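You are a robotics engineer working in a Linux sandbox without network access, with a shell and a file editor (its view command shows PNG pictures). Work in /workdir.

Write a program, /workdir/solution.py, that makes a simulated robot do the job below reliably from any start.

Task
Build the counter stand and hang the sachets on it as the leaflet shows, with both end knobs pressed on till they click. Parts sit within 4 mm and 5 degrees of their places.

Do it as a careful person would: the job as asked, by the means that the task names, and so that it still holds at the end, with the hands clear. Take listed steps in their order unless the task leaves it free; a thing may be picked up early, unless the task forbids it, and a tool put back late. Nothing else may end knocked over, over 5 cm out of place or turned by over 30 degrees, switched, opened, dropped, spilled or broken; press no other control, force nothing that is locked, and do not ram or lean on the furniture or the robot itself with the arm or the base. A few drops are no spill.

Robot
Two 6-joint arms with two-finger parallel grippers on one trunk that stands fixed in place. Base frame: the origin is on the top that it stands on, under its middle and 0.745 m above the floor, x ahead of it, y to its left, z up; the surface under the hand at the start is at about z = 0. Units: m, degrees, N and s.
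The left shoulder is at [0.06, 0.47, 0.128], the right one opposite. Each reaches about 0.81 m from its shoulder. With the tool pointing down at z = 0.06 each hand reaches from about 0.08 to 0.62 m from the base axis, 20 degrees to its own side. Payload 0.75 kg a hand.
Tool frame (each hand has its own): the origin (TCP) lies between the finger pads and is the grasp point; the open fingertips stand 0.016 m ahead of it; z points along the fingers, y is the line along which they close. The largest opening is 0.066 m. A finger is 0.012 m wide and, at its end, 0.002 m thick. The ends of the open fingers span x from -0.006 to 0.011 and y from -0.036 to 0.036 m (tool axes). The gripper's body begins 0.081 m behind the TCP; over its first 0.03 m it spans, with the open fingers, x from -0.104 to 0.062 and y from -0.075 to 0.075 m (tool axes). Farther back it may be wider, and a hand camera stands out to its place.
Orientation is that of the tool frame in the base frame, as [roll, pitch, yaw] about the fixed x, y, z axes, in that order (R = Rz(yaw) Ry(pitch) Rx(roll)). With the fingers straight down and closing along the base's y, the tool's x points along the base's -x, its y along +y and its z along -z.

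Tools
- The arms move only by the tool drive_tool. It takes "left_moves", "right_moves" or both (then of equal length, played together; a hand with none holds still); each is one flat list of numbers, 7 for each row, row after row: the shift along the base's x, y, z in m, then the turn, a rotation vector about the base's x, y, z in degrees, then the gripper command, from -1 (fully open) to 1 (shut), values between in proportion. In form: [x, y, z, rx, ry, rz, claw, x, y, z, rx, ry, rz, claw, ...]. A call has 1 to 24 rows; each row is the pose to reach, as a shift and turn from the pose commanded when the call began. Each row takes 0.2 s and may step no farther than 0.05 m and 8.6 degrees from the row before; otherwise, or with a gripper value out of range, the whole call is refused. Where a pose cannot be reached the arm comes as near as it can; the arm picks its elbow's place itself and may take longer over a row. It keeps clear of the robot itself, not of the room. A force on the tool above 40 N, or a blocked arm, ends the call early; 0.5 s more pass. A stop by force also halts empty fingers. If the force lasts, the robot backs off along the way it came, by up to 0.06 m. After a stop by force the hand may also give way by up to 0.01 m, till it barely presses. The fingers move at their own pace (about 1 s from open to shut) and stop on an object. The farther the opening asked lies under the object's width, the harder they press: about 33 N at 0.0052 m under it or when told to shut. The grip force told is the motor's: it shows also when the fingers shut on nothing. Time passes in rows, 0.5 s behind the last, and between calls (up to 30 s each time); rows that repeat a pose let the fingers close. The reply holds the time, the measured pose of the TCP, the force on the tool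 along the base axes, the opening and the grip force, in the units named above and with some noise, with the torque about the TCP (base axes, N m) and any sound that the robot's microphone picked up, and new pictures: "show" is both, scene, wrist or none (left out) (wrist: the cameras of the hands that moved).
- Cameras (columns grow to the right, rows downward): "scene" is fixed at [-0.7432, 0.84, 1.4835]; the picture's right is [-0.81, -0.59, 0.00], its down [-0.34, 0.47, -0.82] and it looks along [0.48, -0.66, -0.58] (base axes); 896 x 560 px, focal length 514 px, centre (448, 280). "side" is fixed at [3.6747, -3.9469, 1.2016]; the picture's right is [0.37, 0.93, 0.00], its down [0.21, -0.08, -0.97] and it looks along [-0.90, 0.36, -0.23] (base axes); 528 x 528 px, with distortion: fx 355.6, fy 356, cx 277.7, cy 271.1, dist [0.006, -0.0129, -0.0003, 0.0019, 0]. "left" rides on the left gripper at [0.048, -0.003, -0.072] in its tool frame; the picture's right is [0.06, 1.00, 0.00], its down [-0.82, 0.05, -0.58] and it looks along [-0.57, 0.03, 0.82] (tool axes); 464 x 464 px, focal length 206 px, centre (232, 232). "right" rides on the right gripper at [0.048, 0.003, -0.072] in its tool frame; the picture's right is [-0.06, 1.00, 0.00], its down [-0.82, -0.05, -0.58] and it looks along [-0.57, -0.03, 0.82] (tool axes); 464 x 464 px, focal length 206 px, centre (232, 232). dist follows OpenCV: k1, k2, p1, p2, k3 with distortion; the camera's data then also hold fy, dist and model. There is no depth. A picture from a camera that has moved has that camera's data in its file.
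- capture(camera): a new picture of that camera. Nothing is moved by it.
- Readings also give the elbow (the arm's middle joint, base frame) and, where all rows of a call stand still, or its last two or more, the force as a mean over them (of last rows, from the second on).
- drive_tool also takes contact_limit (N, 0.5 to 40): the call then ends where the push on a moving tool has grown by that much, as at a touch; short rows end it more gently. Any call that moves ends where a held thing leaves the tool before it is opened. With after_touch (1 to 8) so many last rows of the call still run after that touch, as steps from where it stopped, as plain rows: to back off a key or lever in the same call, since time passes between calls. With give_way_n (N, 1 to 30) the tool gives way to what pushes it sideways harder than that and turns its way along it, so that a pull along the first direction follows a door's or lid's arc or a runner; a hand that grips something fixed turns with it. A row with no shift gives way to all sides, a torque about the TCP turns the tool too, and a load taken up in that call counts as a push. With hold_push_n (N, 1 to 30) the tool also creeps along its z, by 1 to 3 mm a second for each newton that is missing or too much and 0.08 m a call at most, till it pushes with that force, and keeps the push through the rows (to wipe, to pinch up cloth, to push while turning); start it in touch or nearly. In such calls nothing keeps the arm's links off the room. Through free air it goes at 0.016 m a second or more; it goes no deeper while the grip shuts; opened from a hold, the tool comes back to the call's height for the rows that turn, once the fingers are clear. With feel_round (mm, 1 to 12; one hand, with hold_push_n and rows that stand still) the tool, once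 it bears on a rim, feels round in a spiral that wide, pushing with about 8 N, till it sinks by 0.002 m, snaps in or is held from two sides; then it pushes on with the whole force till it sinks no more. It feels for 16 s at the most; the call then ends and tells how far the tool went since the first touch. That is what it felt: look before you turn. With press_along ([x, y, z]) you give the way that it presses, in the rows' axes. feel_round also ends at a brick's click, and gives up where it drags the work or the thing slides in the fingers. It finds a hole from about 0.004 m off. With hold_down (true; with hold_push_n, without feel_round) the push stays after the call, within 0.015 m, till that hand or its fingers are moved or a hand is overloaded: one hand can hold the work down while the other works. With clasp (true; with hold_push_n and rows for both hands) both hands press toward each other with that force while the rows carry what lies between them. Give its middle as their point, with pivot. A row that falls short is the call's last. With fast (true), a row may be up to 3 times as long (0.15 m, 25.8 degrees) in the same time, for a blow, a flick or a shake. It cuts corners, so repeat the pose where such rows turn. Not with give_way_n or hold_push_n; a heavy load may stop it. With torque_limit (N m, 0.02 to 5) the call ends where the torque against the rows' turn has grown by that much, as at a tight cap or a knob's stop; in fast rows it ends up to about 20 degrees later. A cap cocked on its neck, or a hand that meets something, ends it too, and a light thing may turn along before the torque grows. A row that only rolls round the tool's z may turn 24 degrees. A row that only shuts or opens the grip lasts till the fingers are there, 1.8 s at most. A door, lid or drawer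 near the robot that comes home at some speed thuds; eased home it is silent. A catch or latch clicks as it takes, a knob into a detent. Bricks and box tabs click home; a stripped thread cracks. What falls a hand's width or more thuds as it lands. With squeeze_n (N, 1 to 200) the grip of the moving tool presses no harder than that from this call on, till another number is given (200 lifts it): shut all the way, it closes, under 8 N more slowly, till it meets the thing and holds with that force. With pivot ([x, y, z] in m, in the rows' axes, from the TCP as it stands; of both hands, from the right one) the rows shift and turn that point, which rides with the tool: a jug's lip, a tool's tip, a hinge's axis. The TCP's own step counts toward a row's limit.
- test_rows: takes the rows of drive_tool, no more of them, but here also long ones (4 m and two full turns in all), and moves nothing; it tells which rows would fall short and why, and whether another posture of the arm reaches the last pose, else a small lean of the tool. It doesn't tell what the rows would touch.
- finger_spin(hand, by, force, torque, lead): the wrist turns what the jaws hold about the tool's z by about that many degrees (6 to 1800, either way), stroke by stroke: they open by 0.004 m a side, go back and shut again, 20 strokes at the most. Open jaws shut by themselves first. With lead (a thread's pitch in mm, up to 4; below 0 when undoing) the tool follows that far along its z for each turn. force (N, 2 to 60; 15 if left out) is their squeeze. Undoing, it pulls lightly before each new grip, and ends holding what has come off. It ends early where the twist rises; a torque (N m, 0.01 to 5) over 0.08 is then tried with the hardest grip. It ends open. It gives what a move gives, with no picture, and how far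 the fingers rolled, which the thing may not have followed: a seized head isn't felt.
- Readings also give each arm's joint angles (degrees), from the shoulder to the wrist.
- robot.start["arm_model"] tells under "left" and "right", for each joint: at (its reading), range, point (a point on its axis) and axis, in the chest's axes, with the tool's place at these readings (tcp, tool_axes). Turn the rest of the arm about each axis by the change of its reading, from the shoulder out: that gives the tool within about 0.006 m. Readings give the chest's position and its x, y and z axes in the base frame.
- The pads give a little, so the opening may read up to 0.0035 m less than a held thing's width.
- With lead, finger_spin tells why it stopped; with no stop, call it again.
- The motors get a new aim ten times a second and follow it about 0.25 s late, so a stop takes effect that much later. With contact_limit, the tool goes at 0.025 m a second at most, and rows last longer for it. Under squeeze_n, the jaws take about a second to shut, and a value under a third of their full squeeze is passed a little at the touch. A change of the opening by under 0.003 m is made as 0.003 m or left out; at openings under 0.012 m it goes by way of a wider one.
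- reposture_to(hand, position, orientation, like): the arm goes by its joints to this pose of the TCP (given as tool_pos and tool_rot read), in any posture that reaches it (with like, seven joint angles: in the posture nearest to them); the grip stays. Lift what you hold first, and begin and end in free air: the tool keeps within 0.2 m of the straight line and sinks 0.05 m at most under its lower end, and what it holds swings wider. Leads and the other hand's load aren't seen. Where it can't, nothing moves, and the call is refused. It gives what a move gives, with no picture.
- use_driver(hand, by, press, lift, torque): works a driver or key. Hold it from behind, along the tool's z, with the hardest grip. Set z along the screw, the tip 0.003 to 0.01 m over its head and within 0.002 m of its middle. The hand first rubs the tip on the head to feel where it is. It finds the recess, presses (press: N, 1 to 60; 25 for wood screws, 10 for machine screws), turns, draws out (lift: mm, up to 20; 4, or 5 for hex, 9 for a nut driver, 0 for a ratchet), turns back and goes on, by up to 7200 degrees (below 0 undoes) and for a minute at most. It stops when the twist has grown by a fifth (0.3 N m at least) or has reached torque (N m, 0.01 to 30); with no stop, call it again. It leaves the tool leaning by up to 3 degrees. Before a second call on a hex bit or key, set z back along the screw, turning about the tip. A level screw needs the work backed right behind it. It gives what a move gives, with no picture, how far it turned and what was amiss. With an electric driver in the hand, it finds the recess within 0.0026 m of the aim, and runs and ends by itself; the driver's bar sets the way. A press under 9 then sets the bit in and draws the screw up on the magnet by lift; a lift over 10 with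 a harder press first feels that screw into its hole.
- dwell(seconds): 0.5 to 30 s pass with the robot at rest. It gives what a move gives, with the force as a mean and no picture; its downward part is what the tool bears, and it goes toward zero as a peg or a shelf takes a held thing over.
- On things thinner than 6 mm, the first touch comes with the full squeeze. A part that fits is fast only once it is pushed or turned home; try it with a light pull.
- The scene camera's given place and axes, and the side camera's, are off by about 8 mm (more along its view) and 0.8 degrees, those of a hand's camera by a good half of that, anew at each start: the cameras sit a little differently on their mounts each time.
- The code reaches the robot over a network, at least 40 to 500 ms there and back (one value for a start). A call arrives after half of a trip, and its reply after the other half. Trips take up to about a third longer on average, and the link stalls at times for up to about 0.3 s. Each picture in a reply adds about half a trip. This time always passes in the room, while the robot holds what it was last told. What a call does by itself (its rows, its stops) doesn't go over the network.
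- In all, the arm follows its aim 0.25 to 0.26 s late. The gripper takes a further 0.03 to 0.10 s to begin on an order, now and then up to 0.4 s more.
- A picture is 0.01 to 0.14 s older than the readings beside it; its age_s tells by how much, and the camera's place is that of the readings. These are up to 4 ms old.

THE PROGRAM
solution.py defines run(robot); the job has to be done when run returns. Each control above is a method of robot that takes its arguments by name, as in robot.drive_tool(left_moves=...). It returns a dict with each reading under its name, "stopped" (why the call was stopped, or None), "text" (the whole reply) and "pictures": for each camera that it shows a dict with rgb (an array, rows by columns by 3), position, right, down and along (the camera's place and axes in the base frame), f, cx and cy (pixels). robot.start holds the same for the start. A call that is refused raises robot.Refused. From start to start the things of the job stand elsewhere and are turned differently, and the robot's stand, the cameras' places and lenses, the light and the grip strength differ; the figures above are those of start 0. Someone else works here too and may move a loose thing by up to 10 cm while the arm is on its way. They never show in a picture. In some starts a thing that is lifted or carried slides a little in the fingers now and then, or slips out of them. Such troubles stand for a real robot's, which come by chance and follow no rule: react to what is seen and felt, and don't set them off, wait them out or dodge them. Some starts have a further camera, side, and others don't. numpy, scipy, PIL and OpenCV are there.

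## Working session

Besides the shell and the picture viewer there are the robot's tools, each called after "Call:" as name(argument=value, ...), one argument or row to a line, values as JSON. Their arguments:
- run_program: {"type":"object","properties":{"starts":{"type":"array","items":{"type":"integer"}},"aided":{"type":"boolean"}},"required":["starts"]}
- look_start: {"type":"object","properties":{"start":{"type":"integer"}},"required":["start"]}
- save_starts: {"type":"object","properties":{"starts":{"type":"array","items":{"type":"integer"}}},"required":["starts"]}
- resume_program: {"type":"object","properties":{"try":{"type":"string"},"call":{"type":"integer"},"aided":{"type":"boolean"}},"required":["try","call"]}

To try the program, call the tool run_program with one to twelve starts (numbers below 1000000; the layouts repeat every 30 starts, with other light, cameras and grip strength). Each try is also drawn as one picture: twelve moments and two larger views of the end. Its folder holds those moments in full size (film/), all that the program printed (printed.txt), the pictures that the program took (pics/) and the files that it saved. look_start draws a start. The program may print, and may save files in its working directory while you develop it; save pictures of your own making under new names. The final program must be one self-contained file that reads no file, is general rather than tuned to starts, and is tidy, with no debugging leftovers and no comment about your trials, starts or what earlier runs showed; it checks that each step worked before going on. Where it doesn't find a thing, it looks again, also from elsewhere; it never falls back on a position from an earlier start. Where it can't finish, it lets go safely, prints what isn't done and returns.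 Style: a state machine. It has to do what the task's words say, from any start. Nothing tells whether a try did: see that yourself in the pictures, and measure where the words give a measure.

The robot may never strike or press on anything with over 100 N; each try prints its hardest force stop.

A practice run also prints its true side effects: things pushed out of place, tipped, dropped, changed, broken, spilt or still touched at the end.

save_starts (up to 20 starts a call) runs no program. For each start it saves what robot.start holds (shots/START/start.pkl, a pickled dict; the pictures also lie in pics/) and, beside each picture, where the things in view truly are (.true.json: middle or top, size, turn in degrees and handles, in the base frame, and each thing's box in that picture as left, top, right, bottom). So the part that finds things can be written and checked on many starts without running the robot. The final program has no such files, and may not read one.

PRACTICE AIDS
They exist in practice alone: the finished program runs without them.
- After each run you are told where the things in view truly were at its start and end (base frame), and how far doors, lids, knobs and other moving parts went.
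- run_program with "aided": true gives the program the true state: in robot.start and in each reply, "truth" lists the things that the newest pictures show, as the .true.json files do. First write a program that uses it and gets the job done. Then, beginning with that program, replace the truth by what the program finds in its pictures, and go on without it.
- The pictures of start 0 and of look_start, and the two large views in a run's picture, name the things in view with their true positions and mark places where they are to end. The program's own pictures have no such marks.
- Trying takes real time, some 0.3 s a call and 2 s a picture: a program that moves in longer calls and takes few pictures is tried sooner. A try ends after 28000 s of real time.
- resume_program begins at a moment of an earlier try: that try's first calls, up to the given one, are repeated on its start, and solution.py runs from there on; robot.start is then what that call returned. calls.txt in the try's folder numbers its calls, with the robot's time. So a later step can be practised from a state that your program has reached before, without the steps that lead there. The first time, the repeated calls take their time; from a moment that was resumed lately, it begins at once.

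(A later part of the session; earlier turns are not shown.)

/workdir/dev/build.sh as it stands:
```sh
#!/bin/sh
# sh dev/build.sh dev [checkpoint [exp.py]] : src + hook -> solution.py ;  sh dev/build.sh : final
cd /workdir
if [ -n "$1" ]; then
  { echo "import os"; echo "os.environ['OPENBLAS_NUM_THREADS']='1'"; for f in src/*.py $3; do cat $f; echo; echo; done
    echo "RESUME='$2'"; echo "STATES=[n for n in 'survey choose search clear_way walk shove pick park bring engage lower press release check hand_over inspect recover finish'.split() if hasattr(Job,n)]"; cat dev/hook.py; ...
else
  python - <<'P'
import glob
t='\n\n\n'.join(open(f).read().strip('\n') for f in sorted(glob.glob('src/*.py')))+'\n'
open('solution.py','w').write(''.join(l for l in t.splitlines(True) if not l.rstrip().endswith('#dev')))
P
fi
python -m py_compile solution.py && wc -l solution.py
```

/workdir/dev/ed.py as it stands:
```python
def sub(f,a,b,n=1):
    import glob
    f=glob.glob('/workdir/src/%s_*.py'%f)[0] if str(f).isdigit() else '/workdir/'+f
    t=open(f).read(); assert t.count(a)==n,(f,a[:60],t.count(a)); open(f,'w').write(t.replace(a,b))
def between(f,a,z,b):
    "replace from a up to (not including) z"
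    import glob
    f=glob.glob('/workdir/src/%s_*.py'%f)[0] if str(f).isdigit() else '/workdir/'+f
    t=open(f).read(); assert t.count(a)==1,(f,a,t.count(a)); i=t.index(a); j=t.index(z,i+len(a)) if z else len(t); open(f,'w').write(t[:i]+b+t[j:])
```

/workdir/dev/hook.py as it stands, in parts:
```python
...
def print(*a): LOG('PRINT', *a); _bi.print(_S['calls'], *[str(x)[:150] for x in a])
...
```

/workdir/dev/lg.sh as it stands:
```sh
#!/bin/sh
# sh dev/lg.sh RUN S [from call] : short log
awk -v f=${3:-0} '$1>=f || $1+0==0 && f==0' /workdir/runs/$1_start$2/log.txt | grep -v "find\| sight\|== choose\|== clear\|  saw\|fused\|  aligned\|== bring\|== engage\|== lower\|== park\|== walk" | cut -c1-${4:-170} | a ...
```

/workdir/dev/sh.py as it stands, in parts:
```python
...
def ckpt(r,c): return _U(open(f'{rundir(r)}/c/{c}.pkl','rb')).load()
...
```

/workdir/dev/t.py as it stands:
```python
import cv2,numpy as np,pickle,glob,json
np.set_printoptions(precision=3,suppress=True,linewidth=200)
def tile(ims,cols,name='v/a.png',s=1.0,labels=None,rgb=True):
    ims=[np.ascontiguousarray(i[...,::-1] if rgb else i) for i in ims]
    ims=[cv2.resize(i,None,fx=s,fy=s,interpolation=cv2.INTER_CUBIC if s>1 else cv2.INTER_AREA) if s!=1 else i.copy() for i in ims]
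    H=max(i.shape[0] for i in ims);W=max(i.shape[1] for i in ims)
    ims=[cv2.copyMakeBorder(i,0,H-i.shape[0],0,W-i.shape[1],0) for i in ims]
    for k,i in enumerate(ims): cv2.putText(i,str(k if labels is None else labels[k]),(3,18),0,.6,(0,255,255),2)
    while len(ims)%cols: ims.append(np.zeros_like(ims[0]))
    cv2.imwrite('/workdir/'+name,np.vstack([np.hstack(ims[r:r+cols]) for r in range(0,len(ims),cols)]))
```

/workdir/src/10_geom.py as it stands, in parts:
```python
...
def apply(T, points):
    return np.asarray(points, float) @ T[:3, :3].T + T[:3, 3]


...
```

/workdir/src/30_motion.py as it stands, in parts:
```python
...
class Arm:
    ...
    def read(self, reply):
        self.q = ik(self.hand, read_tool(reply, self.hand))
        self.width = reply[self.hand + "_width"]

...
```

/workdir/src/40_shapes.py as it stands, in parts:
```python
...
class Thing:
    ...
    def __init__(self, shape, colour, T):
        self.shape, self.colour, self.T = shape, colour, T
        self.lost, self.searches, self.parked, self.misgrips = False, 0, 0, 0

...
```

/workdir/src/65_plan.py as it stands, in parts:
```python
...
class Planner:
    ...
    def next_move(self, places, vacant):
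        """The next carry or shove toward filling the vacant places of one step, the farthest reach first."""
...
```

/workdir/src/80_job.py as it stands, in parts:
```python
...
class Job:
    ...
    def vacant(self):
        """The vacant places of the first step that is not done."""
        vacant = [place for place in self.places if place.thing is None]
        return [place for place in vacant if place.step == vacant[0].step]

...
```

```bash
cd /workdir && cat src/30_motion.py && cat src/70_bench.py
```

```text
# ----------------------------------------------------------------------------
# Motion.  Paths are rows of read joints.  The joints sag and stick, so the
# commands lead the path by what gravity and friction will take away.
# ----------------------------------------------------------------------------
class Trouble(Exception):
    """A step did not come off; the state machine looks again and goes on from what it sees."""


ROW_SHIFT, ROW_TURN, ROWS_PER_CALL = 0.05, 8.6 * DEG, 24
WIDEST = 0.066
FAST, STEADY, SLOW, CREEP = 0.04, 0.02, 0.008, 0.003      # metres a row


def divided(path, step=1.5 * DEG):
    """The same joint path with points no farther apart than `step`."""
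    path = np.asarray(path, float)
    parts = [np.linspace(a, b, int(np.abs(b - a).max() / step) + 2)[1:] for a, b in zip(path, path[1:])]
    return np.vstack([path[:1]] + parts)


def strides(hand, path):
    """The tool's shift and turn from each point of a joint path to the next."""
    T = fk(hand, np.asarray(path))
    cos = (np.sum(T[1:, :3, :3] * T[:-1, :3, :3], (1, 2)) - 1) / 2
    return norm(np.diff(T[:, :3, 3], axis=0)), np.arccos(np.clip(cos, -1, 1))


def paced(paths, speed):
    """Joint paths cut into equally many rows that start and end gently."""
    paths = {hand: divided(path) for hand, path in paths.items()}
    effort = {}
    for hand, path in paths.items():
        shift, turn = strides(hand, path)
        turn = np.maximum(turn, 0.7 * np.abs(np.diff(path, axis=0)).max(1))
        effort[hand] = np.r_[0, np.cumsum(np.maximum(shift / speed, turn / min(7 * DEG, 6 * speed)) + 1e-9)]
    rows = np.arange(math.ceil(max(e[-1] for e in effort.values()) + (1.2 if speed > SLOW else 0))) + 0.5
    share = np.cumsum(np.minimum(np.minimum(rows, rows[::-1]) + 0.3, 1.8 if speed > SLOW else 0.5))
    return {hand: np.column_stack([np.interp(share / share[-1] * effort[hand][-1], effort[hand], joint)
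                                   for joint in path.T]) for hand, path in paths.items()}


class Arm:
    """One arm: its model, its latest readings, what it was last told and what it holds."""
    SAG = np.array([0.18, 0.18, 0.155, 0.9, 0.7, 3.0]) * DEG       # per N m
    FRICTION = np.array([0.19, 0.23, 0.14, 0.24, 0.22, 0.24]) * DEG
    FRICTION_PER_LOAD = np.array([0, 0.084, 0.097, 0, 0, 0]) * DEG

    def __init__(self, hand, start):
        self.hand = hand
        self.model = ArmModel(hand, inv(read_tool(start, hand)) @ read_camera(start["pictures"][hand]))
        self.read(start)
        self.opening = self.width
        self.held = self.grasp = self.grip = None       # the thing in the fingers, how, and its pose in the tool frame
        self.bias = np.eye(4)                   # takes poses on the stand to this arm's own reckoning
        self.trim = np.zeros((3, 6))            # learnt leads for joints that go back, rest and go forth
        self.way = np.zeros(6, int)
        self.command, self.adrift = self.lead(self.q, self.way), True

    def read(self, reply):
        self.q = ik(self.hand, read_tool(reply, self.hand))
        self.width = reply[self.hand + "_width"]

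    @property
    def tool(self):
        return self.model.tool(self.q)

    def lead(self, q, way):
        """The command under which joints that move the given ways (-1, 0, 1) come to rest at q."""
        torque = gravity_torque(self.hand, q, self.held.shape.mass if self.held else 0.0)
        friction = self.FRICTION + self.FRICTION_PER_LOAD * np.abs(torque)
        return q - self.SAG * torque + way * friction + self.trim[way + 1, np.arange(6)]

    def commands(self, rows):
        """Commands for the rows of a path, and for coming to rest at its end."""
        reached, commands, self.way = self.q, [], np.zeros(6, int)
        for q in rows:
            moves = np.abs(q - reached) > 0.04 * DEG
            self.way, reached = np.where(moves, np.sign(q - reached), self.way).astype(int), np.where(moves, q, reached)
            commands.append(self.lead(q, self.way))
        return np.array(commands + commands[-1:] * 2 + [self.lead(rows[-1], 0 * self.way)])

    def learn(self, goal):
        """Trims the leads by what a move through free air has missed its goal."""
        miss = goal - self.q
        self.adrift |= np.abs(miss).max() > 1.5 * DEG
        if np.abs(miss).max() > 3 * DEG:
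            return
        lesson = 0.8 * np.clip(miss, -0.6 * DEG, 0.6 * DEG) - 0.6 * np.clip(miss, -0.2 * DEG, 0.2 * DEG)
        for side in (-1, 1):
            self.trim[side + 1] += lesson * np.abs(self.way) * (0.7 + 0.3 * side * self.way)
        self.trim = np.clip(self.trim, -0.6 * DEG, 0.6 * DEG)
        self.trim[1] = (self.trim[0] + self.trim[2]) / 2

    def line(self, *poses):
        """Joint path along straight lines through true tool poses."""
        steps = [poses[0]]
        for a, b in zip(poses, poses[1:]):
            distance, turn = gap(a, b)
            steps += [blend(a, b, s) for s in np.linspace(0, 1, int(max(distance / 0.01, turn / (3 * DEG))) + 2)[1:]]
        path = self.model.joints(np.array(steps))
        if not np.all((path > JOINT_LOW - 3 * DEG) & (path < JOINT_HIGH + 3 * DEG)):
            raise Trouble("a move of the %s hand is out of reach" % self.hand)
        return path


class Rig:
    """The robot's controls, with both arms' state kept up to date."""

    def __init__(self, robot):
        self.robot = robot
        self.arms = {hand: Arm(hand, robot.start) for hand in HANDS}
        self.clicks, self.bumps = 0, []     # how many were heard; where moves were stopped

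    def call(self, name, **arguments):
        try:
            reply = getattr(self.robot, name)(**arguments)
        except self.robot.Refused as refusal:
            raise Trouble("%s was refused: %s" % (name, refusal))
        for hand, arm in self.arms.items():
            if hand + "_tool_pos" in reply:
                arm.read(reply)
        self.clicks += any("snap" in line or "click" in line for line in reply["text"].splitlines() if line.startswith("heard"))
        return reply

    def play(self, commands, show="none", **options):
        """Sends equally long joint commands as rows, in as many calls as they need."""
        commands = {hand: np.vstack([self.arms[hand].command, c]) for hand, c in commands.items()}
        pieces = np.max([np.maximum(shift / ROW_SHIFT, turn / ROW_TURN) for shift, turn in
                         (strides(hand, c) for hand, c in commands.items())], 0) // 0.97 + 1
        at = np.concatenate([i + np.arange(1, n + 1) / n for i, n in enumerate(pieces)])
        calls = np.array_split(at, math.ceil(len(at) / ROWS_PER_CALL))
        for part in calls:
            moves = {}
            for hand, c in commands.items():
                arm = self.arms[hand]
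                rows = np.column_stack([np.interp(part, np.arange(len(c)), joint) for joint in c.T])
                begin, poses = fk(hand, arm.command), fk(hand, rows)
                turns = rotvec(poses[:, :3, :3] @ begin[:3, :3].T) / DEG
                claw = np.full(len(rows), np.clip(1 - 2 * arm.opening / WIDEST, -1, 1))
                moves[hand + "_moves"] = np.column_stack([poses[:, :3, 3] - begin[:3, 3], turns, claw]).ravel().tolist()
                arm.command = rows[-1]
            reply = self.call("drive_tool", **moves, **options, show=show if part is calls[-1] else "none")
            if reply["stopped"]:
                for hand in commands:
                    arm = self.arms[hand]
                    arm.command, arm.adrift = arm.q, True
                    self.bumps += [] if arm.held else [arm.tool[:3, 3]]
                raise Trouble("the move was stopped: %s" % reply["stopped"])
        return reply

    def follow(self, rows, free=True, **options):
        """Runs paced rows; `free` says that nothing is meant to be touched on the way."""
        reply = self.play({hand: self.arms[hand].commands(r) for hand, r in rows.items()}, **options)
        if free:
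            for hand, r in rows.items():
                self.arms[hand].learn(r[-1])
        return reply

    def move(self, hand, *poses, speed=SLOW, free=True):
        """Moves in straight lines through true tool poses."""
        arm = self.arms[hand]
        return self.follow(paced({hand: arm.line(arm.tool, *poses)}, speed), free)

    def settle(self, hand, goal, point, tolerance):
        """Nudges the hand until a point that rides with it (tool frame) is where the goal has it."""
        for _ in range(3):
            if norm(apply(self.arms[hand].tool, point) - apply(goal, point)).max() > tolerance:
                self.move(hand, goal)

    def set_fingers(self, hand, opening, squeeze=200):
        """Opens or shuts the fingers with the arm at rest."""
        self.arms[hand].opening = opening
        return self.play({hand: [self.arms[hand].command] * 3}, squeeze_n=squeeze)

    def push(self, hand, rest, force):
        """Comes to press with a force (N, base axes) on what the hand touches at the joints `rest`."""
        arm = self.arms[hand]
        torque = push_torque(hand, rest, force)
        way = np.where(np.abs(torque) > 0.3, np.sign(torque), 0).astype(int)
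        command = arm.lead(rest, way) + arm.SAG * torque
        return self.play({hand: [arm.command + share * (command - arm.command) for share in (0.3, 0.6, 0.8, 1, 1, 1)]})

    def drag(self, hand, tools, pull, lift):
        """Runs slowly through true tool poses against a load that takes `pull` along the way and `lift` upward."""
        arm = self.arms[hand]
        rows = paced({hand: arm.model.joints(tools)}, 4 * MM)[hand]
        forces = pull * unit(np.gradient(arm.model.tool(rows)[:, :3, 3], axis=0)) + lift * EZ
        commands = arm.commands(rows)
        commands[:len(rows)] += [arm.SAG * push_torque(hand, q, force) for q, force in zip(rows, forces)]
        return self.play({hand: np.vstack([np.linspace(arm.command, commands[0], 4)[1:-1], commands])})

    def synchronise(self, hand):
        """Commands the present pose outright, so that what the arm was last told is known."""
        arm = self.arms[hand]
        arm.trim[:] = 0
        command = arm.lead(arm.q, 0 * arm.way)
        T = fk(hand, command)
        self.call("reposture_to", hand=hand, position=T[:3, 3].tolist(),
                  orientation=Rotation.from_matrix(T[:3, :3]).as_euler("xyz", degrees=True).tolist())
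        arm.command, arm.adrift = command, False
# ----------------------------------------------------------------------------
# The bench: what is known about the things on it, and the looks that tell it.
# ----------------------------------------------------------------------------
SURVEY = (      # the left hand's x, y, z, yaw, lean and roll; the right hand mirrors them
    (0.19, 0.14, 0.28, -70, 10, -90), (0.37, 0.19, 0.29, 80, 5, 0), (0.37, 0.14, 0.3, 80, -15, 0),
    (0.19, 0.27, 0.29, 30, 30, 0), (0.25, 0.34, 0.29, 60, 35, 0), (0.29, 0.49, 0.27, -10, 45, -70),
    (0.23, 0.19, 0.27, -80, 35, 0), (0.37, 0.24, 0.27, -110, -15, 0), (0.26, 0.55, 0.28, -110, -15, 0),
    (0.35, 0.55, 0.3, -30, 0, 70), (0.36, 0.49, 0.29, -90, 30, 20), (0.27, 0.55, 0.3, -60, 30, 0))
FOUND = {TRAY: 0.1, FOOT: 0.27, RAIL: 0.27, HEADER: 0.27, SACHET: 0.21, POST: 0.34, KNOB: 0.27}      # least scores of new finds
SEEN = 0.25         # the least score of a thing that is seen again where it was expected


def survey_joints(hand, x, y, z, yaw, lean, roll):
    side = np.sign(SHOULDER[hand][1])
    return ik(hand, pose((x, side * y, z), hand_axes(side * yaw * DEG, lean * DEG, side * roll * DEG)))


def fixtures(where, points):
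    """A cloud over the robot's own body and over whatever stands around the worktop."""
    around = ndimage.binary_erosion(~where, iterations=2, border_value=1) & ~ROBOT_FEET
    depth = ndimage.distance_transform_edt(around) * CELL
    height = np.minimum(0.05 + depth, 0.1)
    tall = points[on_map(around & (depth > 0.02), points) & (points[:, 2] > 0.05) & (points[:, 2] < 0.4)
                  & (norm(points[:, :2] - (0.5, 0)) < 0.6) & (np.abs(points[:, 0] - 0.55) < 0.2)]
    if len(tall) >= 8:
        terms, keep = np.column_stack([tall[:, :2], np.ones(len(tall))]), slice(None)
        for _ in range(5):
            slope = np.linalg.lstsq(terms[keep], tall[keep, 2], rcond=None)[0]
            miss = np.abs(terms @ slope - tall[:, 2])
            keep = miss < 2.5 * np.median(miss) + MM
        board = cKDTree(tall[keep, :2]).query(SPOTS)[0] < 0.16
        height = np.where(board, np.clip(SPOTS @ slope[:2] + slope[2] + 0.015, 0.015, 0.3), height)
    shown = around & (depth < 0.2) & (np.indices(depth.shape).sum(0) % 2 == 0)
    clouds = [np.column_stack([SPOTS[shown], height[shown]])]
    clouds += [np.column_stack([SPOTS[shown & (depth < 0.01)], share * height[shown & (depth < 0.01)]]) for share in (0.4, 0.7)]
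    clouds += [Shape.skin(piece) for piece in ROBOT_BODY]
    return thinned(np.vstack(clouds), 8 * MM)


def grip_freedom(thing, tool, loose):
    """How a held thing may sit otherwise than believed: mostly it slides and turns between the pads."""
    x, y, z = tool[:3, :3].T
    lever, firm = thing.middle - tool[:3, 3], 0.3 + 0.3 * loose
    shifts = [np.r_[way, 0, 0, 0] for way in (2 * MM * loose * x, 1.5 * MM * firm * y, 2 * MM * loose * z)]
    turns = [np.r_[np.cross(way, lever), way] for way in (1.5 * DEG * firm * x, 2.5 * DEG * loose * y, 1.5 * DEG * firm * z)]
    return np.column_stack(shifts + turns)


def seat_freedom(shape, loose):
    """How a part may sit on the stand otherwise than believed."""
    turn = {FOOT: 0, RAIL: 0.3, HEADER: 0.3, SACHET: 6}.get(shape, 0)
    return freedom(MM, 0.4 * MM, (3 if shape is SACHET else 0.4) * DEG, turn * DEG) * max(loose, 0.6)


class Bench:
    def __init__(self, rig):
        self.rig, self.things = rig, []
        self.views = []     # of the bench since a thing was last moved
        self.gains = dict.fromkeys(HANDS, np.ones(3, np.float32))
        self.where = ~ROBOT_FEET
        self.fixtures = fixtures(self.where, np.zeros((0, 3)))

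    def loose(self, places):
        placed = [place.thing for place in places]
        return [thing for thing in solids(self.things) if thing not in placed]

    def present(self):
        return [thing for thing in solids(self.things) if not thing.lost]

    def room(self, hand, without=(), extra=(), floor=0.0):
        held = [arm.held for arm in self.rig.arms.values()]
        clouds = [thing.cloud() for thing in self.present() if thing not in [*without, *held]]
        return Room(self.rig.arms[hand], [self.fixtures, *clouds, *extra], np.maximum(ground_map(self.things), floor))

    def view(self, hand, picture):
        arm, other = self.rig.arms[hand], self.rig.arms[other_hand(hand)]
        view = View(arm.model, picture, arm.width)
        view.screens = hand_planes(other.tool, other.width) + MAST_PLANES
        balance(view, self.gains[hand])
        return view

    def look(self, hand):
        view = self.view(hand, self.rig.call("capture", camera=hand)["pictures"][hand])
        self.rig.arms[hand].q = view.q
        return view

    def survey(self):
        """Looks over the bench with both hands, calibrates the arms on the pictures and finds the kit."""
        rig, views, mounts = self.rig, [], {hand: [] for hand in HANDS}
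        rig.follow(paced({hand: [arm.q, survey_joints(hand, 0.28, 0.22, 0.29, 0, 0, 0)] for hand, arm in rig.arms.items()}, FAST))
        for hand in HANDS:
            rig.synchronise(hand)
        for stop in SURVEY:
            reply = rig.follow(paced({hand: [arm.q, survey_joints(hand, *stop)] for hand, arm in rig.arms.items()}, FAST), show="wrist")
            for hand in HANDS:
                mounts[hand].append(inv(read_tool(reply, hand)) @ read_camera(reply["pictures"][hand]))
                views.append(self.view(hand, reply["pictures"][hand]))
        for hand, arm in rig.arms.items():
            M = np.array(mounts[hand])
            arm.model.nominal_mount = pose(M[:, :3, 3].mean(0), Rotation.from_matrix(M[:, :3, :3]).mean().as_matrix())
        self.study(views)

    def study(self, views):
        for view in views:
            view.place()
        bundle = Bundle({hand: arm.model for hand, arm in self.rig.arms.items()}, views)
        for scale in (30, 10, 4, 2, 1, 0.7, 0.7):
            bundle.step(scale)
        for view in views:
            view.gain = np.ones(3, np.float32)
        for hand in HANDS:
            self.gains[hand] = WOOD / np.median(np.vstack([wood_samples(view, 1) for view in views if view.hand == hand]), 0)
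        for view in views:
            balance(view, self.gains[view.hand])
        self.things = [Thing(shape, colour, np.eye(4)) for shape, colour, count in KIT for _ in range(count)]
        for thing in self.things:
            thing.lost, thing.searches = True, 1
        self.find(views, [thing for thing in self.things if thing.shape in (TRAY, FOOT, RAIL)], ~ROBOT_FEET)
        refine(bundle, self.known(), 3)
        self.where = worktop(Votes(views), self.known())
        self.find(views, self.lost(), self.where)
        refine(bundle, self.known(), 3)
        self.things = [thing for thing in self.things if not (thing.lost and thing.shape is TRAY)]
        self.fixtures, self.views = fixtures(self.where, bundle.sure_points()), views

    def known(self):
        return [thing for thing in self.things if not thing.lost]

    def lost(self):
        return [thing for thing in self.things if thing.lost]

    def find(self, views, wanted, where, upon=None):
        """Looks for lost things in the views, also in front of the thing `upon` which they may lie."""
        votes = None
        for (shape, colour), group in itertools.groupby(wanted, lambda thing: (thing.shape, thing.colour)):
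            group = list(group)
            if votes is None or shape is POST:
                votes = Votes(views, [thing for thing in self.known() if thing is not upon])
            for thing, (score, found) in zip(group, detect(votes, shape, colour, len(group), self.known(), where)):
                LOG("find", thing, score, found.middle / MM, angle(found.T[:3, 2], EZ) / DEG)  #dev
                if score > FOUND[shape]:
                    thing.T, thing.lost, thing.searches = found.T, False, 0

    def review(self, views, loose):
        """Checks in new views that the loose things are where they were, and looks for those that are not."""
        self.views, doubted = self.views[len(views) - 40:] + views, []
        self.follow_bases(views)
        for thing in loose:
            chosen = [] if thing.lost else best_views(thing, views)
            if len(chosen) > 2 and not self.sight(thing, chosen, loose_freedom(thing.shape, 0.6, 0.5)):
                doubted.append(thing)
        for thing in doubted:
            thing.lost = True
        self.find(self.views, self.lost(), self.where | REAR)
        for foot in [thing for thing in self.known() if thing.shape is FOOT]:
            self.find(self.views, self.lost(), (self.where | REAR) & covered([foot], 0.07), foot)
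        for thing in doubted:
            thing.lost = False

    def follow_bases(self, views):
        """Finds the trays and the foot anew; what stood on one that was moved has gone with it."""
        votes = Votes(views)
        finds = [found for shape, colour, count in KIT[:2] for _, found in detect(votes, shape, colour, count, [], self.where)]
        for base, found in itertools.product(self.known(), finds):
            chosen = best_views(found, views) if found.shape is base.shape else []
            if norm(found.middle - base.middle) < 0.13 and len(chosen) > 2:
                there = found.T if found.T[:3, 0] @ base.T[:3, 0] > 0 else end_for_end(base.shape, found.T)
                old, new = (fit(base, T, chosen, loose_freedom(base.shape, 0.5, 0.3), self.present(), False) for T in (base.T, there))
                LOG("base", base, old.score, new.score, (new.T - base.T)[:3, 3] / MM)  #dev
                if new.score > max(old.score + 0.15, 0.45):
                    before, after = (flat_pose(*T[:2, 3], 0, yaw_of(T[:3, 0])) for T in (base.T, new.T))
                    under = covered([base])
                    for thing in [thing for thing in self.things if on_map(under, thing.middle)]:
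                        thing.T = after @ inv(before) @ thing.T
                    self.where = self.where | covered([base]) & ~ROBOT_FEET

    def sight(self, thing, views, free, search=True, least=SEEN, slides=()):
        """Fits a thing where it is expected, or where it fits clearly better after a slide along its y; tells whether it is there."""
        fits = [fit(thing, thing.T @ pose(slide * EY), views, free, self.present(), search) for slide in (0, *slides)]
        result = max(fits, key=lambda f: f.score * f.count / (f.count + 15) + 0.07 * (f is fits[0]))
        match = paint_match(thing, result.T, views, self.present())
        LOG("sight", thing, result.score, result.count, match, (apply(result.T, thing.shape.middle) - thing.middle) / MM, angle(result.T[:3, 2], EZ) / DEG)  #dev
        seen = (result.score > least and result.count >= (8 if thing.shape is KNOB else 12) and match > 0.15
                and (thing.shape not in (RAIL, HEADER) or ends_match(thing, result.T, views, self.present())))
        if seen:
            thing.T = result.T
        return seen

    def align(self, views, stand, apart, target, reach):
        """Sets right, by all views at once: the stand, its parts `apart`, each arm's bias and the first hand's grip.

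        Tells which of these were seen.  All twists are about the target."""
        arms = [self.rig.arms[view.hand] for view in views]
        held, tool = arms[0].held, views[0].tool
        sigmas = {"stand": freedom(2 * MM * reach, 0, 0, 0.5 * DEG * reach)}
        sigmas.update({arm: freedom(1.5 * MM, 1.5 * MM, 0.4 * DEG, 0.4 * DEG) for arm in arms})
        sigmas.update({thing: recentred(thing.T[:3, 3], target) @ seat_freedom(thing.shape, reach) for thing in apart})
        if held:
            held.T = tool @ arms[0].grip
            sigmas[held] = recentred(held.middle, target) @ grip_freedom(held, tool, reach)
        F = {key: np.hstack([sigma * (other is key) for other, sigma in sigmas.items()]) for key in sigmas}
        base = Group([thing for thing in stand if thing not in apart], target)
        bodies = [("stand", base, np.eye(4), view, arm.bias, F[arm] + F["stand"]) for view, arm in zip(views, arms)]
        bodies += [(thing, thing, thing.T, view, arm.bias, F[arm] + F["stand"] + F[thing]) for thing in apart for view, arm in zip(views, arms)]
        bodies += [(held, held, held.T, view, arm.bias @ inv(arms[0].bias), F[arm] - F[arms[0]] + F[held])
                   for view, arm in zip(views[::-1], arms[::-1]) if held]
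        orders = (bodies, bodies[::-1]) if reach > 0.5 else [bodies]
        _, x, seen = max((self.weigh(order, target, reach) for order in orders), key=lambda outcome: outcome[0])
        for view, arm in zip(views, arms):
            arm.bias = nudged(np.eye(4), F[arm] @ x, target)
            view.carry(inv(arm.bias))
        for thing in dict.fromkeys(stand + apart):
            thing.T = nudged(thing.T, (F["stand"] + F.get(thing, 0)) @ x, target)
        if held:
            arms[0].grip = inv(tool) @ spun_like(held.shape, nudged(held.T, F[held] @ x, target), held.T)
            held.T = views[0].tool @ arms[0].grip
        LOG("  aligned", *[v for key in F for v in (getattr(key, "hand", key), (F[key] @ x)[:3] / MM)])  #dev
        return seen

    def weigh(self, bodies, target, reach):
        """Fits the bodies one by one, each near where those before put it: how well all fits, the unknowns, what was seen."""
        sightings, seen, merit, worth, count = [], set(), {}, 0.0, bodies[0][-1].shape[1]
        x, spread = fused(sightings, count)
        for key, body, T, view, bias, slopes in bodies:
            middle = apply(T, body.shape.middle)
            slopes = recentred(target, middle) @ slopes
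            U, S, _ = np.linalg.svd(slopes @ spread @ slopes.T + freedom(0.7 * MM, 0.7 * MM, 0.2 * DEG, 0.2 * DEG) ** 2)
            guess = nudged(T, slopes @ x, middle) if sightings and reach > 0.5 else bias @ T
            free = U * np.sqrt(S) * min(1, 0.2 + reach)
            result = fit(body, guess, [view], free, self.present(), search=reach > 0.5)
            odd = norm(np.linalg.solve(free, twist_of(result.T @ inv(guess), middle)))
            LOG("  saw", view.hand[0], key, result.score, result.count, twist_of(result.T @ inv(T), target)[:3] / MM, odd)  #dev
            merit[key] = merit.get(key, 0) + (result.score - SEEN) * result.count
            if result.score > SEEN + 0.03 * max(odd - 3, 0) and result.count >= 8:
                seen.add(key)
                worth += (result.score - SEEN) * min(result.count, 60)
                sightings.append((slopes, twist_of(result.T @ inv(T), middle), result.rows * min(2, math.sqrt(60 / result.count))))
                x, spread = fused(sightings, count)
        LOG("  saw worth", worth, x @ x)  #dev
        return worth - 0.25 * x @ x, x, {key for key in seen if merit[key] > 0}

    def measure_grip(self, arm):
        """Looks how the thing sits in a hand and tells whether it does; a knob or a sachet that is edge on shows little."""
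        thing, view = arm.held, self.look(arm.hand)
        tool, clear = view.tool, thing.shape not in (SACHET, KNOB) or arm.grasp.lying
        thing.T = tool @ arm.grip
        seen = any(self.sight(thing, [view], grip_freedom(thing, tool, loose), clear) for loose in ((1.0, 3.0) if clear else [0.3]))
        arm.grip = inv(tool) @ spun_like(thing.shape, thing.T, tool @ arm.grip)
        thing.T = tool @ arm.grip
        SHOT(self, [view], thing.middle)  #dev
        return seen or thing.shape in (SACHET, KNOB)
```

```bash
cd /workdir && python - <<'P'
exec(open('dev/ed.py').read())
sub(40,"self.lost, self.searches, self.parked, self.misgrips = False, 0, 0, 0","self.lost = False\n        self.searches = self.parked = self.misgrips = self.shoves = 0")
P
grep -n "import" src/10_geom.py; cat dev/u.py | head -30; (timeout 500 python dev/mc.py 1 14 & timeout 500 python dev/mc.py 2 14; wait)
```

```text
1:import functools
2:import itertools
3:import math
4:from collections import namedtuple
6:import cv2
7:import numpy as np
8:from scipy import ndimage, sparse
9:from scipy.sparse.csgraph import connected_components
10:from scipy.spatial import ConvexHull, cKDTree
11:from scipy.spatial.transform import Rotation
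import os
os.environ['OPENBLAS_NUM_THREADS']='1'
exec(open('/workdir/dev/t.py').read())
for _f in sorted(glob.glob('/workdir/src/[1-8]*.py')): exec(compile(open(_f).read(),_f,'exec'))
import time,sys
def LOG(*a): pass
def SHOT(*a): pass
def load_views(run,models=None):
    L=pickle.load(open(f'/workdir/runs/{run}/log.pkl','rb'))
    P=[(i,h,r) for i,(n,k,r) in enumerate(L) for h in HANDS if h in r.get('pictures',{}) and h+'_width' in r]
    if models is None:
        models={}
        for h in HANDS:
            M=np.array([inv(read_tool(r,h))@read_camera(r['pictures'][h]) for i,g,r in P if g==h])
            models[h]=ArmModel(h,pose(M[:,:3,3].mean(0),Rotation.from_matrix(M[:,:3,:3]).mean().as_matrix()))
    V=[]
    for i,h,r in P: V.append(View(models[h],r['pictures'][h],r[h+'_width'])); V[-1].i=i
    return models,V
def showp(models):
    for h,m in models.items():
        p=m.params; print(h[0],'off',np.round(p[:6]/DEG,2),'tilt',np.round(p[6:8]/DEG,2),'sh',np.round(p[8:11]/MM,1),'cam',np.round(p[11:14]/MM,1),np.round(p[14:17]/DEG,2),'flex',np.round(p[17:]/DEG,2))
def ortho(v,O,U,W,ur,wr,s=5,grid=10):
    "image of the plane O+u*U+w*W (mm ranges), s px/mm, w upward"
    u=np.arange(ur[0]*s,ur[1]*s)/s; w=np.arange(wr[1]*s,wr[0]*s,-1)/s
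    P=np.array(O)+u[None,:,None]*MM*np.array(U)+w[:,None,None]*MM*np.array(W)
    px,_=v.project(P); im=cv2.remap(v.rgb,px[...,0].astype('f4'),px[...,1].astype('f4'),cv2.INTER_CUBIC); o=im.copy()
    for a in range(-300,1200,grid):
        if ur[0]<=a<ur[1]: x=int((a-ur[0])*s); cv2.line(o,(x,0),(x,9999),(0,255,255),1); cv2.putText(im,str(a),(x-6,im.shape[0]-3),0,.38,(0,0,255),1)
        if wr[0]<=a<wr[1]: y=int((wr[1]-a)*s); cv2.line(o,(0,y),(9999,y),(0,255,255),1); cv2.putText(im,str(a),(0,y+4),0,.38,(0,0,255),1)
    return cv2.addWeighted(im,.75,o,.25,0)
024_start4 639 sachet [ 227 -341   16] foot [ 20 378] go>:5.0 9s
026_start6 713 sachet [ 249 -392   16] foot [  2 294] go>:3.7 2s
024_start8 484 sachet [275 -65  22] foot [ 7 31] dragP:-2.7 go>:3.4 25s
026_start0 119 post [ 297 -186   28] foot [-19 107] go:1.2 10s
026_start27 206 sachet [ 203 -174   16] foot [ 62 223] go>:3.7 31s
026_start5 452 post [ 366 -236   22] foot [-49 165] go:0.3 3s
024_start8 484 sachet [345 306  16] foot [ -64 -339] go>:4.0 3s
026_start0 306 sachet [ 117 -255    8] foot [159 175] go>:9.7 17s
024_start11 867 knob [188 217   9] foot [  90 -296] go>:3.5 1s
024_start8 562 sachet [ 146 -187    8] foot [137 153] go>:6.9 5s
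026_start5 571 sachet [265 265  16] foot [  26 -338] go>:5.7 10s
024_start7 246 sachet [ 292 -280   16] foot [-19 283] go>:3.6 18s
026_start27 651 post [162 221  14] foot [ 117 -168] go:0.3 2s
024_start7 400 post [ 116 -228   14] foot [157 241] go:0.3 6s
024_start8 304 sachet [ 365 -272   16] foot [-80 238] go>:2.6 20s
024_start11 442 post [ 210 -330   22] foot [ 37 250] go:0.4 3s
026_start0 623 sachet [ 230 -280   16] foot [ 48 198] go>:3.2 23s
024_start11 442 post [ 204 -114   28] foot [55 35] go:1.6 4s
026_start27 612 post [ 232 -284   22] foot [ 28 333] go:0.6 2s
024_start3 498 post [285 -25  28] foot [ 7 -7] dragS:9.7 dragS:1.1 go>:4.1 92s
026_start5 740 knob [111 178   9] foot [ 184 -259] go>:5.5 19s
026_start27 505 sachet [291 116  22] foot [-15 -68] go>:3.0 17s
026_start5 212 sachet [484 234  16] foot [-188 -298] go>:2.4 14s
026_start2 322 sachet [ 162 -177   22] foot [89 89] go>:4.9 8s
026_start5 285 sachet [ 192 -173   22] foot [120  95] go>:5.1 11s
026_start5 140 post [ 326 -118   28] foot [-15  46] go:0.9 10s
026_start0 623 sachet [ 328 -291   16] foot [-50 209] go>:3.7 3s
026_start0 774 knob [248 134  17] foot [  28 -216] go>:3.2 16s
```

```bash
cd /workdir && ls runs/027_start12/c | sort -n | tail -8 && sh dev/lg.sh 027 12 600 && cat > /tmp/t1.py <<'P'
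exec(open('/workdir/dev/sh.py').read().split('if __name__')[0])
job,name,c=ckpt('027_12',711)
print(name,c)
for x in job.bench.things: vars(x).setdefault('shoves',0)
t0=time.time()
for x in job.bench.things:
    if x.lost: print('lost',x,x.searches)
print([str(p) for p in job.vacant()])
m=job.planner.next_move(job.places,job.vacant())
print(type(m).__name__,m.cost,m.thing,m.hand,m.thing.middle,apply(m.goal,m.thing.shape.middle),getattr(m,'press',None),time.time()-t0)
P
python /tmp/t1.py
```

```text
691.pkl
694.pkl
704.pkl
711.pkl
719.pkl
729.pkl
739.pkl
749.pkl
 600 left [0.1 0.6 0.1] 1.59;
601 1070 TRUE chic[-1 1 1 y0 t0]
601 1070 == pick left purple sachet step 7, purple sachet lean 12 cost 1.51 607 grip 1.80 3.00 [-0.1 0.3 0.2];
610 1090 REPLY drive_tool heard: thud stopped in row 15 (left hand): the held thing left the tool; the commanded pose is now the measured one
610 1090 PRINT Trouble: the move was stopped: stopped in row 15 (left hand): the held thing left the tool; the commanded pose is now the measured one
610 1090 == recover
611 1091 == search
623 1120 base white tray 0.79 0.88 [0.9 0.3 1.7]
623 1120 == pick right green sachet step 7, green sachet lean 0 cost 1.37 630 grip 1.80 3.00 [1.1 0.2 -0.0]; p [0.3 1.4 0.2] 0.44; 645 entry [-0.4 0.2 0.3] 0.34; 648 entry [0.6 0.4 0.5] 0.30; 651 home [0.6 0.6 3.4] 0.41;
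651 1169 == release
653 1174 == check 655 left [1.1 -0.7 2.3] 2.74;
656 1174 TRUE pist[1 1 1 y0 t0]
656 1174 == pick right orange sachet step 7, orange sachet lean 0 cost 1.04 665 grip 1.40 3.00 [0.6 0.7 -0.0]; p [0.3 0.7 1.6] 0.34; p [0.6 0.6 0.2] 0.29; 683 entry [-0.2 0.2 1.0] 0.14; 686 entry [0.4 -0.1 0.5] 0.14; 689 home [0.2 -0.2 -0.7] 0.29;
689 1227 == release
691 1232 == check 693 left [-0.8 0.2 1.0] 0.81;
694 1232 TRUE haze[-1 1 1 y1 t0]
694 1232 == pick left gold knob [80.0 224.0] lean 0 cost 0.04 702 grip 18.50 20.00 [0.0 -0.4 -0.0];
708 1262 parked at [80.4 223.4 0.3]
711 1266 PRINT Trouble: no way was found to do step 7, purple sachet
711 1266 == recover
711 1266 == search
719 1287 base white tray 0.75 0.77 [3.0 -1.3 1.5]
719 1287 PRINT Trouble: no way was found to do step 7, purple sachet
719 1287 == recover
719 1287 == search
729 1315 base white tray 0.80 0.80 [1.1 -1.8 1.3]
729 1315 PRINT Trouble: no way was found to do step 7, purple sachet
729 1315 == recover
729 1315 == search
739 1346 base white tray 0.77 0.78 [0.6 -0.1 0.1]
739 1346 PRINT Trouble: no way was found to do step 7, purple sachet
739 1346 == recover
739 1346 == search
749 1375 base white tray 0.82 0.82 [1.0 -2.0 1.2]
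749 1375 PRINT Trouble: no way was found to do step 7, purple sachet
749 1375 == finish
751 1390 PRINT Not done: step 7, purple sachet; step 8, yellow header; step 9, gold knob; step 9, gold knob
752 1390 TRUE post[-0 1 0 y0 t0] post[0 1 0 y0 t0] peg [-0 1 -0 y0 t0] haze[-3 1 1 y-1 t0] pist[-0 1 1 y-1 t0] chic[-1 1 1 y0 t0] rais[-2 1 1 y-1 t0] post[-0 1 0 y0 t0] p
752 1390 END real 1774.72 cpu 76.97
choose 711
['step 7, purple sachet']
Shove -3.2641282717246947 purple sachet left [0.166 0.392 0.01 ] [0.245 0.436 0.01 ] True 1.2690861225128174
```

```bash
cd /workdir && sed -n '708,714p' runs/027_start12/calls.txt | cut -c1-120; head -3 runs/027_start12/calls.txt | cut -c1-150; sh dev/build.sh dev /workdir/runs/027_start12/c/711.pkl
```

```text
708 1261.6 s drive_tool
709 1263.1 s drive_tool
710 1265.5 s drive_tool
711 1265.7 s capture
712 1271.2 s drive_tool
713 1271.4 s capture
714 1277.2 s drive_tool
1 2.5 s drive_tool
2 3.3 s reposture_to
3 4.2 s reposture_to
2975 solution.py
```

Call:
resume_program(
  try="027_start12",
  call=711,
  aided=true,
)

```text
start 12: the program ran to its end; ended at 1757 s after 239 calls; force stops 0; side effects: none; picture: runs/028_start12/film.png
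truly, at the start (base frame, m): stand foot middle [0.27, -0.079, 0.016], turned 23.0 degrees; post middle [0.185, 0.13, 0.076], turned -162.0 degrees; post middle [0.183, -0.229, 0.076], turned 29.0 degrees; peg rail middle [0.375, 0.232, 0.015], turned -95.0 degrees; hazelnut sachet middle [0.281, 0.214, 0.053], turned -90.0 degrees; pistachio sachet middle [0.281, -0.324, 0.053], turned -90.0 degrees; chickpea sachet middle [0.252, 0.376, 0.053], turned -147.0 degrees; raisin sachet middle [0.281, -0.468, 0.053], turned -90.0 degrees; post middle [0.236, 0.017, 0.017], turned 176.0 degrees; post middle [0.111, -0.348, 0.015], turned 81.0 degrees; peg rail middle [0.37, -0.36, 0.015], turned -90.0 degrees; raisin sachet middle [0.281, 0.286, 0.053], turned -90.0 degrees; chickpea sachet middle [0.204, -0.485, 0.053], turned 49.0 degrees; pistachio sachet middle [0.183, -0.285, 0.053], turned -1.0 degrees; hazelnut sachet middle [0.281, 0.142, 0.053], turned -90.0 degrees; header sign middle [0.438, -0.36, 0.039], turned -90.0 degrees
truly, at the end (base frame, m): stand foot middle [0.253, -0.082, 0.016], turned -89.0 degrees; post middle [0.286, 0.033, 0.082], turned -160.0 degrees; post middle [0.29, -0.197, 0.082], turned 20.0 degrees; peg rail middle [0.265, -0.083, 0.126], turned -89.0 degrees; hazelnut sachet middle [0.257, 0.01, 0.09], turned -90.0 degrees; pistachio sachet middle [0.257, -0.113, 0.207], turned 91.0 degrees; chickpea sachet middle [0.256, -0.051, 0.207], turned 91.0 degrees; raisin sachet middle [0.26, -0.176, 0.09], turned -90.0 degrees; post middle [0.287, 0.033, 0.199], turned -88.0 degrees; post middle [0.29, -0.197, 0.199], turned -33.0 degrees; peg rail middle [0.265, -0.082, 0.243], turned -89.0 degrees; raisin sachet middle [0.255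, 0.011, 0.207], turned -89.0 degrees; chickpea sachet middle [0.259, -0.114, 0.09], turned 89.0 degrees; pistachio sachet middle [0.258, -0.052, 0.09], turned 90.0 degrees; hazelnut sachet middle [0.259, -0.175, 0.207], turned -88.0 degrees; header sign middle [0.288, -0.083, 0.279], turned -89.0 degrees
949 The stand is built.
```

```bash
cd /workdir && sh dev/lg.sh 028 12 700 220
```

```text
711 0 resumed /workdir/runs/027_start12/c/711.pkl
711 0 shove left purple sachet True [189.6 412.7 34.9 268.2 456.6 34.9] lean 25.00
711 0 == shove
717 1284 == search
727 1310 base white tray 0.76 0.74 [1.7 -0.5 1.1]
727 1310 shove left purple sachet True [199.1 411.3 35.0 258.3 401.2 35.0] lean 45.00
727 1310 == shove
733 1332 == search
743 1360 base white tray 0.75 0.75 [0.1 -1.5 0.5]
743 1360 == pick left purple sachet [171.8 95.8] lean 115 cost 2.94 751 grip 42.00 44.00 [0.4 1.0 0.1];
758 1414 parked at [172.0 95.7 4.8]
761 1418 == pick left purple sachet [108.0 48.0] lean 55 cost 9.85 768 grip 41.30 44.00 [-0.6 0.3 0.5];
776 1483 parked at [108.4 47.3 -2.9]
779 1487 == pick right purple sachet step 7, purple sachet lean 12 cost 1.34 787 grip 1.80 3.00 [0.3 0.3 -0.0]; p [0.3 -0.2 0.3] 0.39; 802 entry [2.1 -0.5 1.8] 0.57; 805 entry [0.4 0.5 0.1] 0.15; 808 home [0.7 0.3 0.6] 0.31;
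808 1535 == release
810 1540 == check 812 left [-0.3 -0.5 -0.9] 1.73;
813 1540 TRUE rais[-1 1 1 y1 t0]
813 1540 == inspect
817 1548 inspect step 7, purple sachet True [-1.7 0.9 -1.0] 1.79
817 1548 inspect step 7, blue sachet True [-1.0 1.0 -0.7] 2.27
820 1554 inspect step 7, green sachet True [0.6 1.5 1.6] 2.16
820 1554 inspect step 7, orange sachet True [-1.0 -2.2 -0.5] 2.86
821 1554 TRUE haze[-3 1 1 y-1 t0] pist[-0 1 1 y0 t0] chic[-1 1 1 y0 t0] rais[-2 1 1 y-1 t0] rais[-1 1 1 y1 t0] chic[-2 1 1 y-2 t0] pist[-3 1 1 y-1 t0] haze[-1 1 1 y2 t0]
821 1554 == pick right yellow header step 8, yellow header lean 15 cost 0.29 829 grip 3.20 3.00 [1.1 0.5 0.2]; p [0.3 1.9 -0.3 0.8 1.9 -1.3] 0.32; p [-0.8 0.4 -1.0 -0.9 0.4 -1.2] 0.11; 847 entry [-0.0 1.0 1.2 0.3 1.0 1.8] 0.29; 850 home [-0.6 1.0 1.8 0.3 1.0 1.2] 0.57;
850 1595 == release
852 1600 == check 854 left [-0.6 1.8 1.3 0.4 1.8 -0.7] 0.73;
854 1600 == pick left gold knob step 9, gold knob lean 15 cost 0.20 861 grip 18.90 20.00 [0.0 -0.7 0.3]; p [-1.5 1.9 3.5] 0.25; p [-0.6 0.3 2.0] 0.40; 882 entry [0.0 0.2 1.9] 0.28;
882 1648 == press
887 1657 push 10 [-0.4 0.5 -1.1] 12.30
888 1659 REPLY drive_tool heard: snap
888 1659 push 16 [-0.2 0.5 -2.1] 12.30
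893 1665 == check
893 1665 == pick right gold knob step 9, gold knob lean 0 cost 0.22 901 grip 18.90 20.00 [0.8 0.7 0.2]; p [-1.1 -1.6 1.1] 0.31; p [-0.9 -1.1 1.4] 0.45; p [0.0 -1.5 0.8] 0.24; p [0.8 -0.5 0.8] 0.20; 926 entry [-1.1 0.1 2.1] 0.52;
926 1711 == press
931 1720 push 10 [-0.2 0.1 -0.5] 12.30
932 1722 push 16 [-0.2 0.0 -1.2] 12.30
933 1724 push 21 [-0.2 0.0 -1.3] 12.30
934 1726 REPLY drive_tool heard: snap
934 1726 push 25 [-0.4 0.6 -2.2] 12.30
939 1732 == check
939 1732 == inspect
942 1737 inspect step 7, purple sachet True [-0.6 0.0 0.1] 0.80
942 1737 inspect step 7, blue sachet True [0.0 0.7 -0.6] 1.59
945 1744 inspect step 7, green sachet True [1.0 2.6 0.8] 2.77
945 1744 inspect step 7, orange sachet True [-1.4 -1.6 -2.1] 3.36
946 1744 TRUE haze[-3 1 1 y-1 t0] pist[-0 0 1 y0 t0] chic[-1 0 1 y0 t0] rais[-2 1 1 y-1 t0] rais[-1 0 1 y0 t0] chic[-2 1 1 y-2 t0] pist[-3 1 1 y-1 t0] haze[-1 0 1 y1 t0]
946 1744 == finish
949 1757 PRINT The stand is built.
950 1757 TRUE post[-0 1 0 y0 t0] post[0 1 0 y0 t0] peg [-0 1 -0 y0 t0] haze[-3 1 1 y-1 t0] pist[-0 0 1 y0 t0] chic[-1 0 1 y0 t0] rais[-2 1 1 y-1 t0] post[-1 1 0 y0 t0] post[0 1 0 y0 t0] peg [-0 0 -0 y0 t0] rais[-1 0 1 y0
950 1757 END real 2123.56 cpu 86.40
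```

View /workdir/runs/028_start12/film.png

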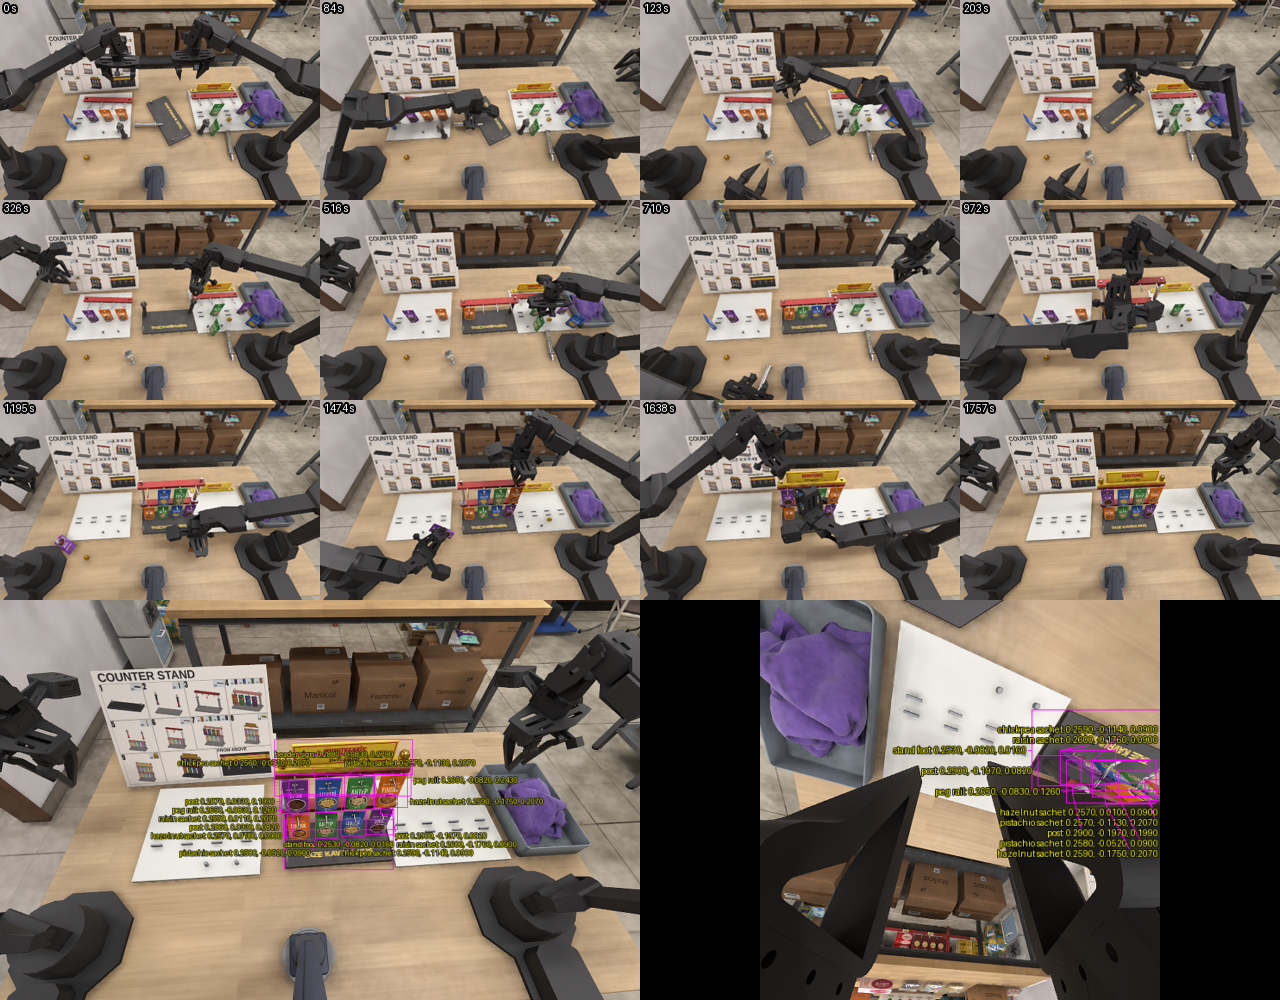

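```bash
cd /workdir
sh dev/build.sh dev && cp solution.py /tmp/sol_029.py
```

```text
2975 solution.py
```

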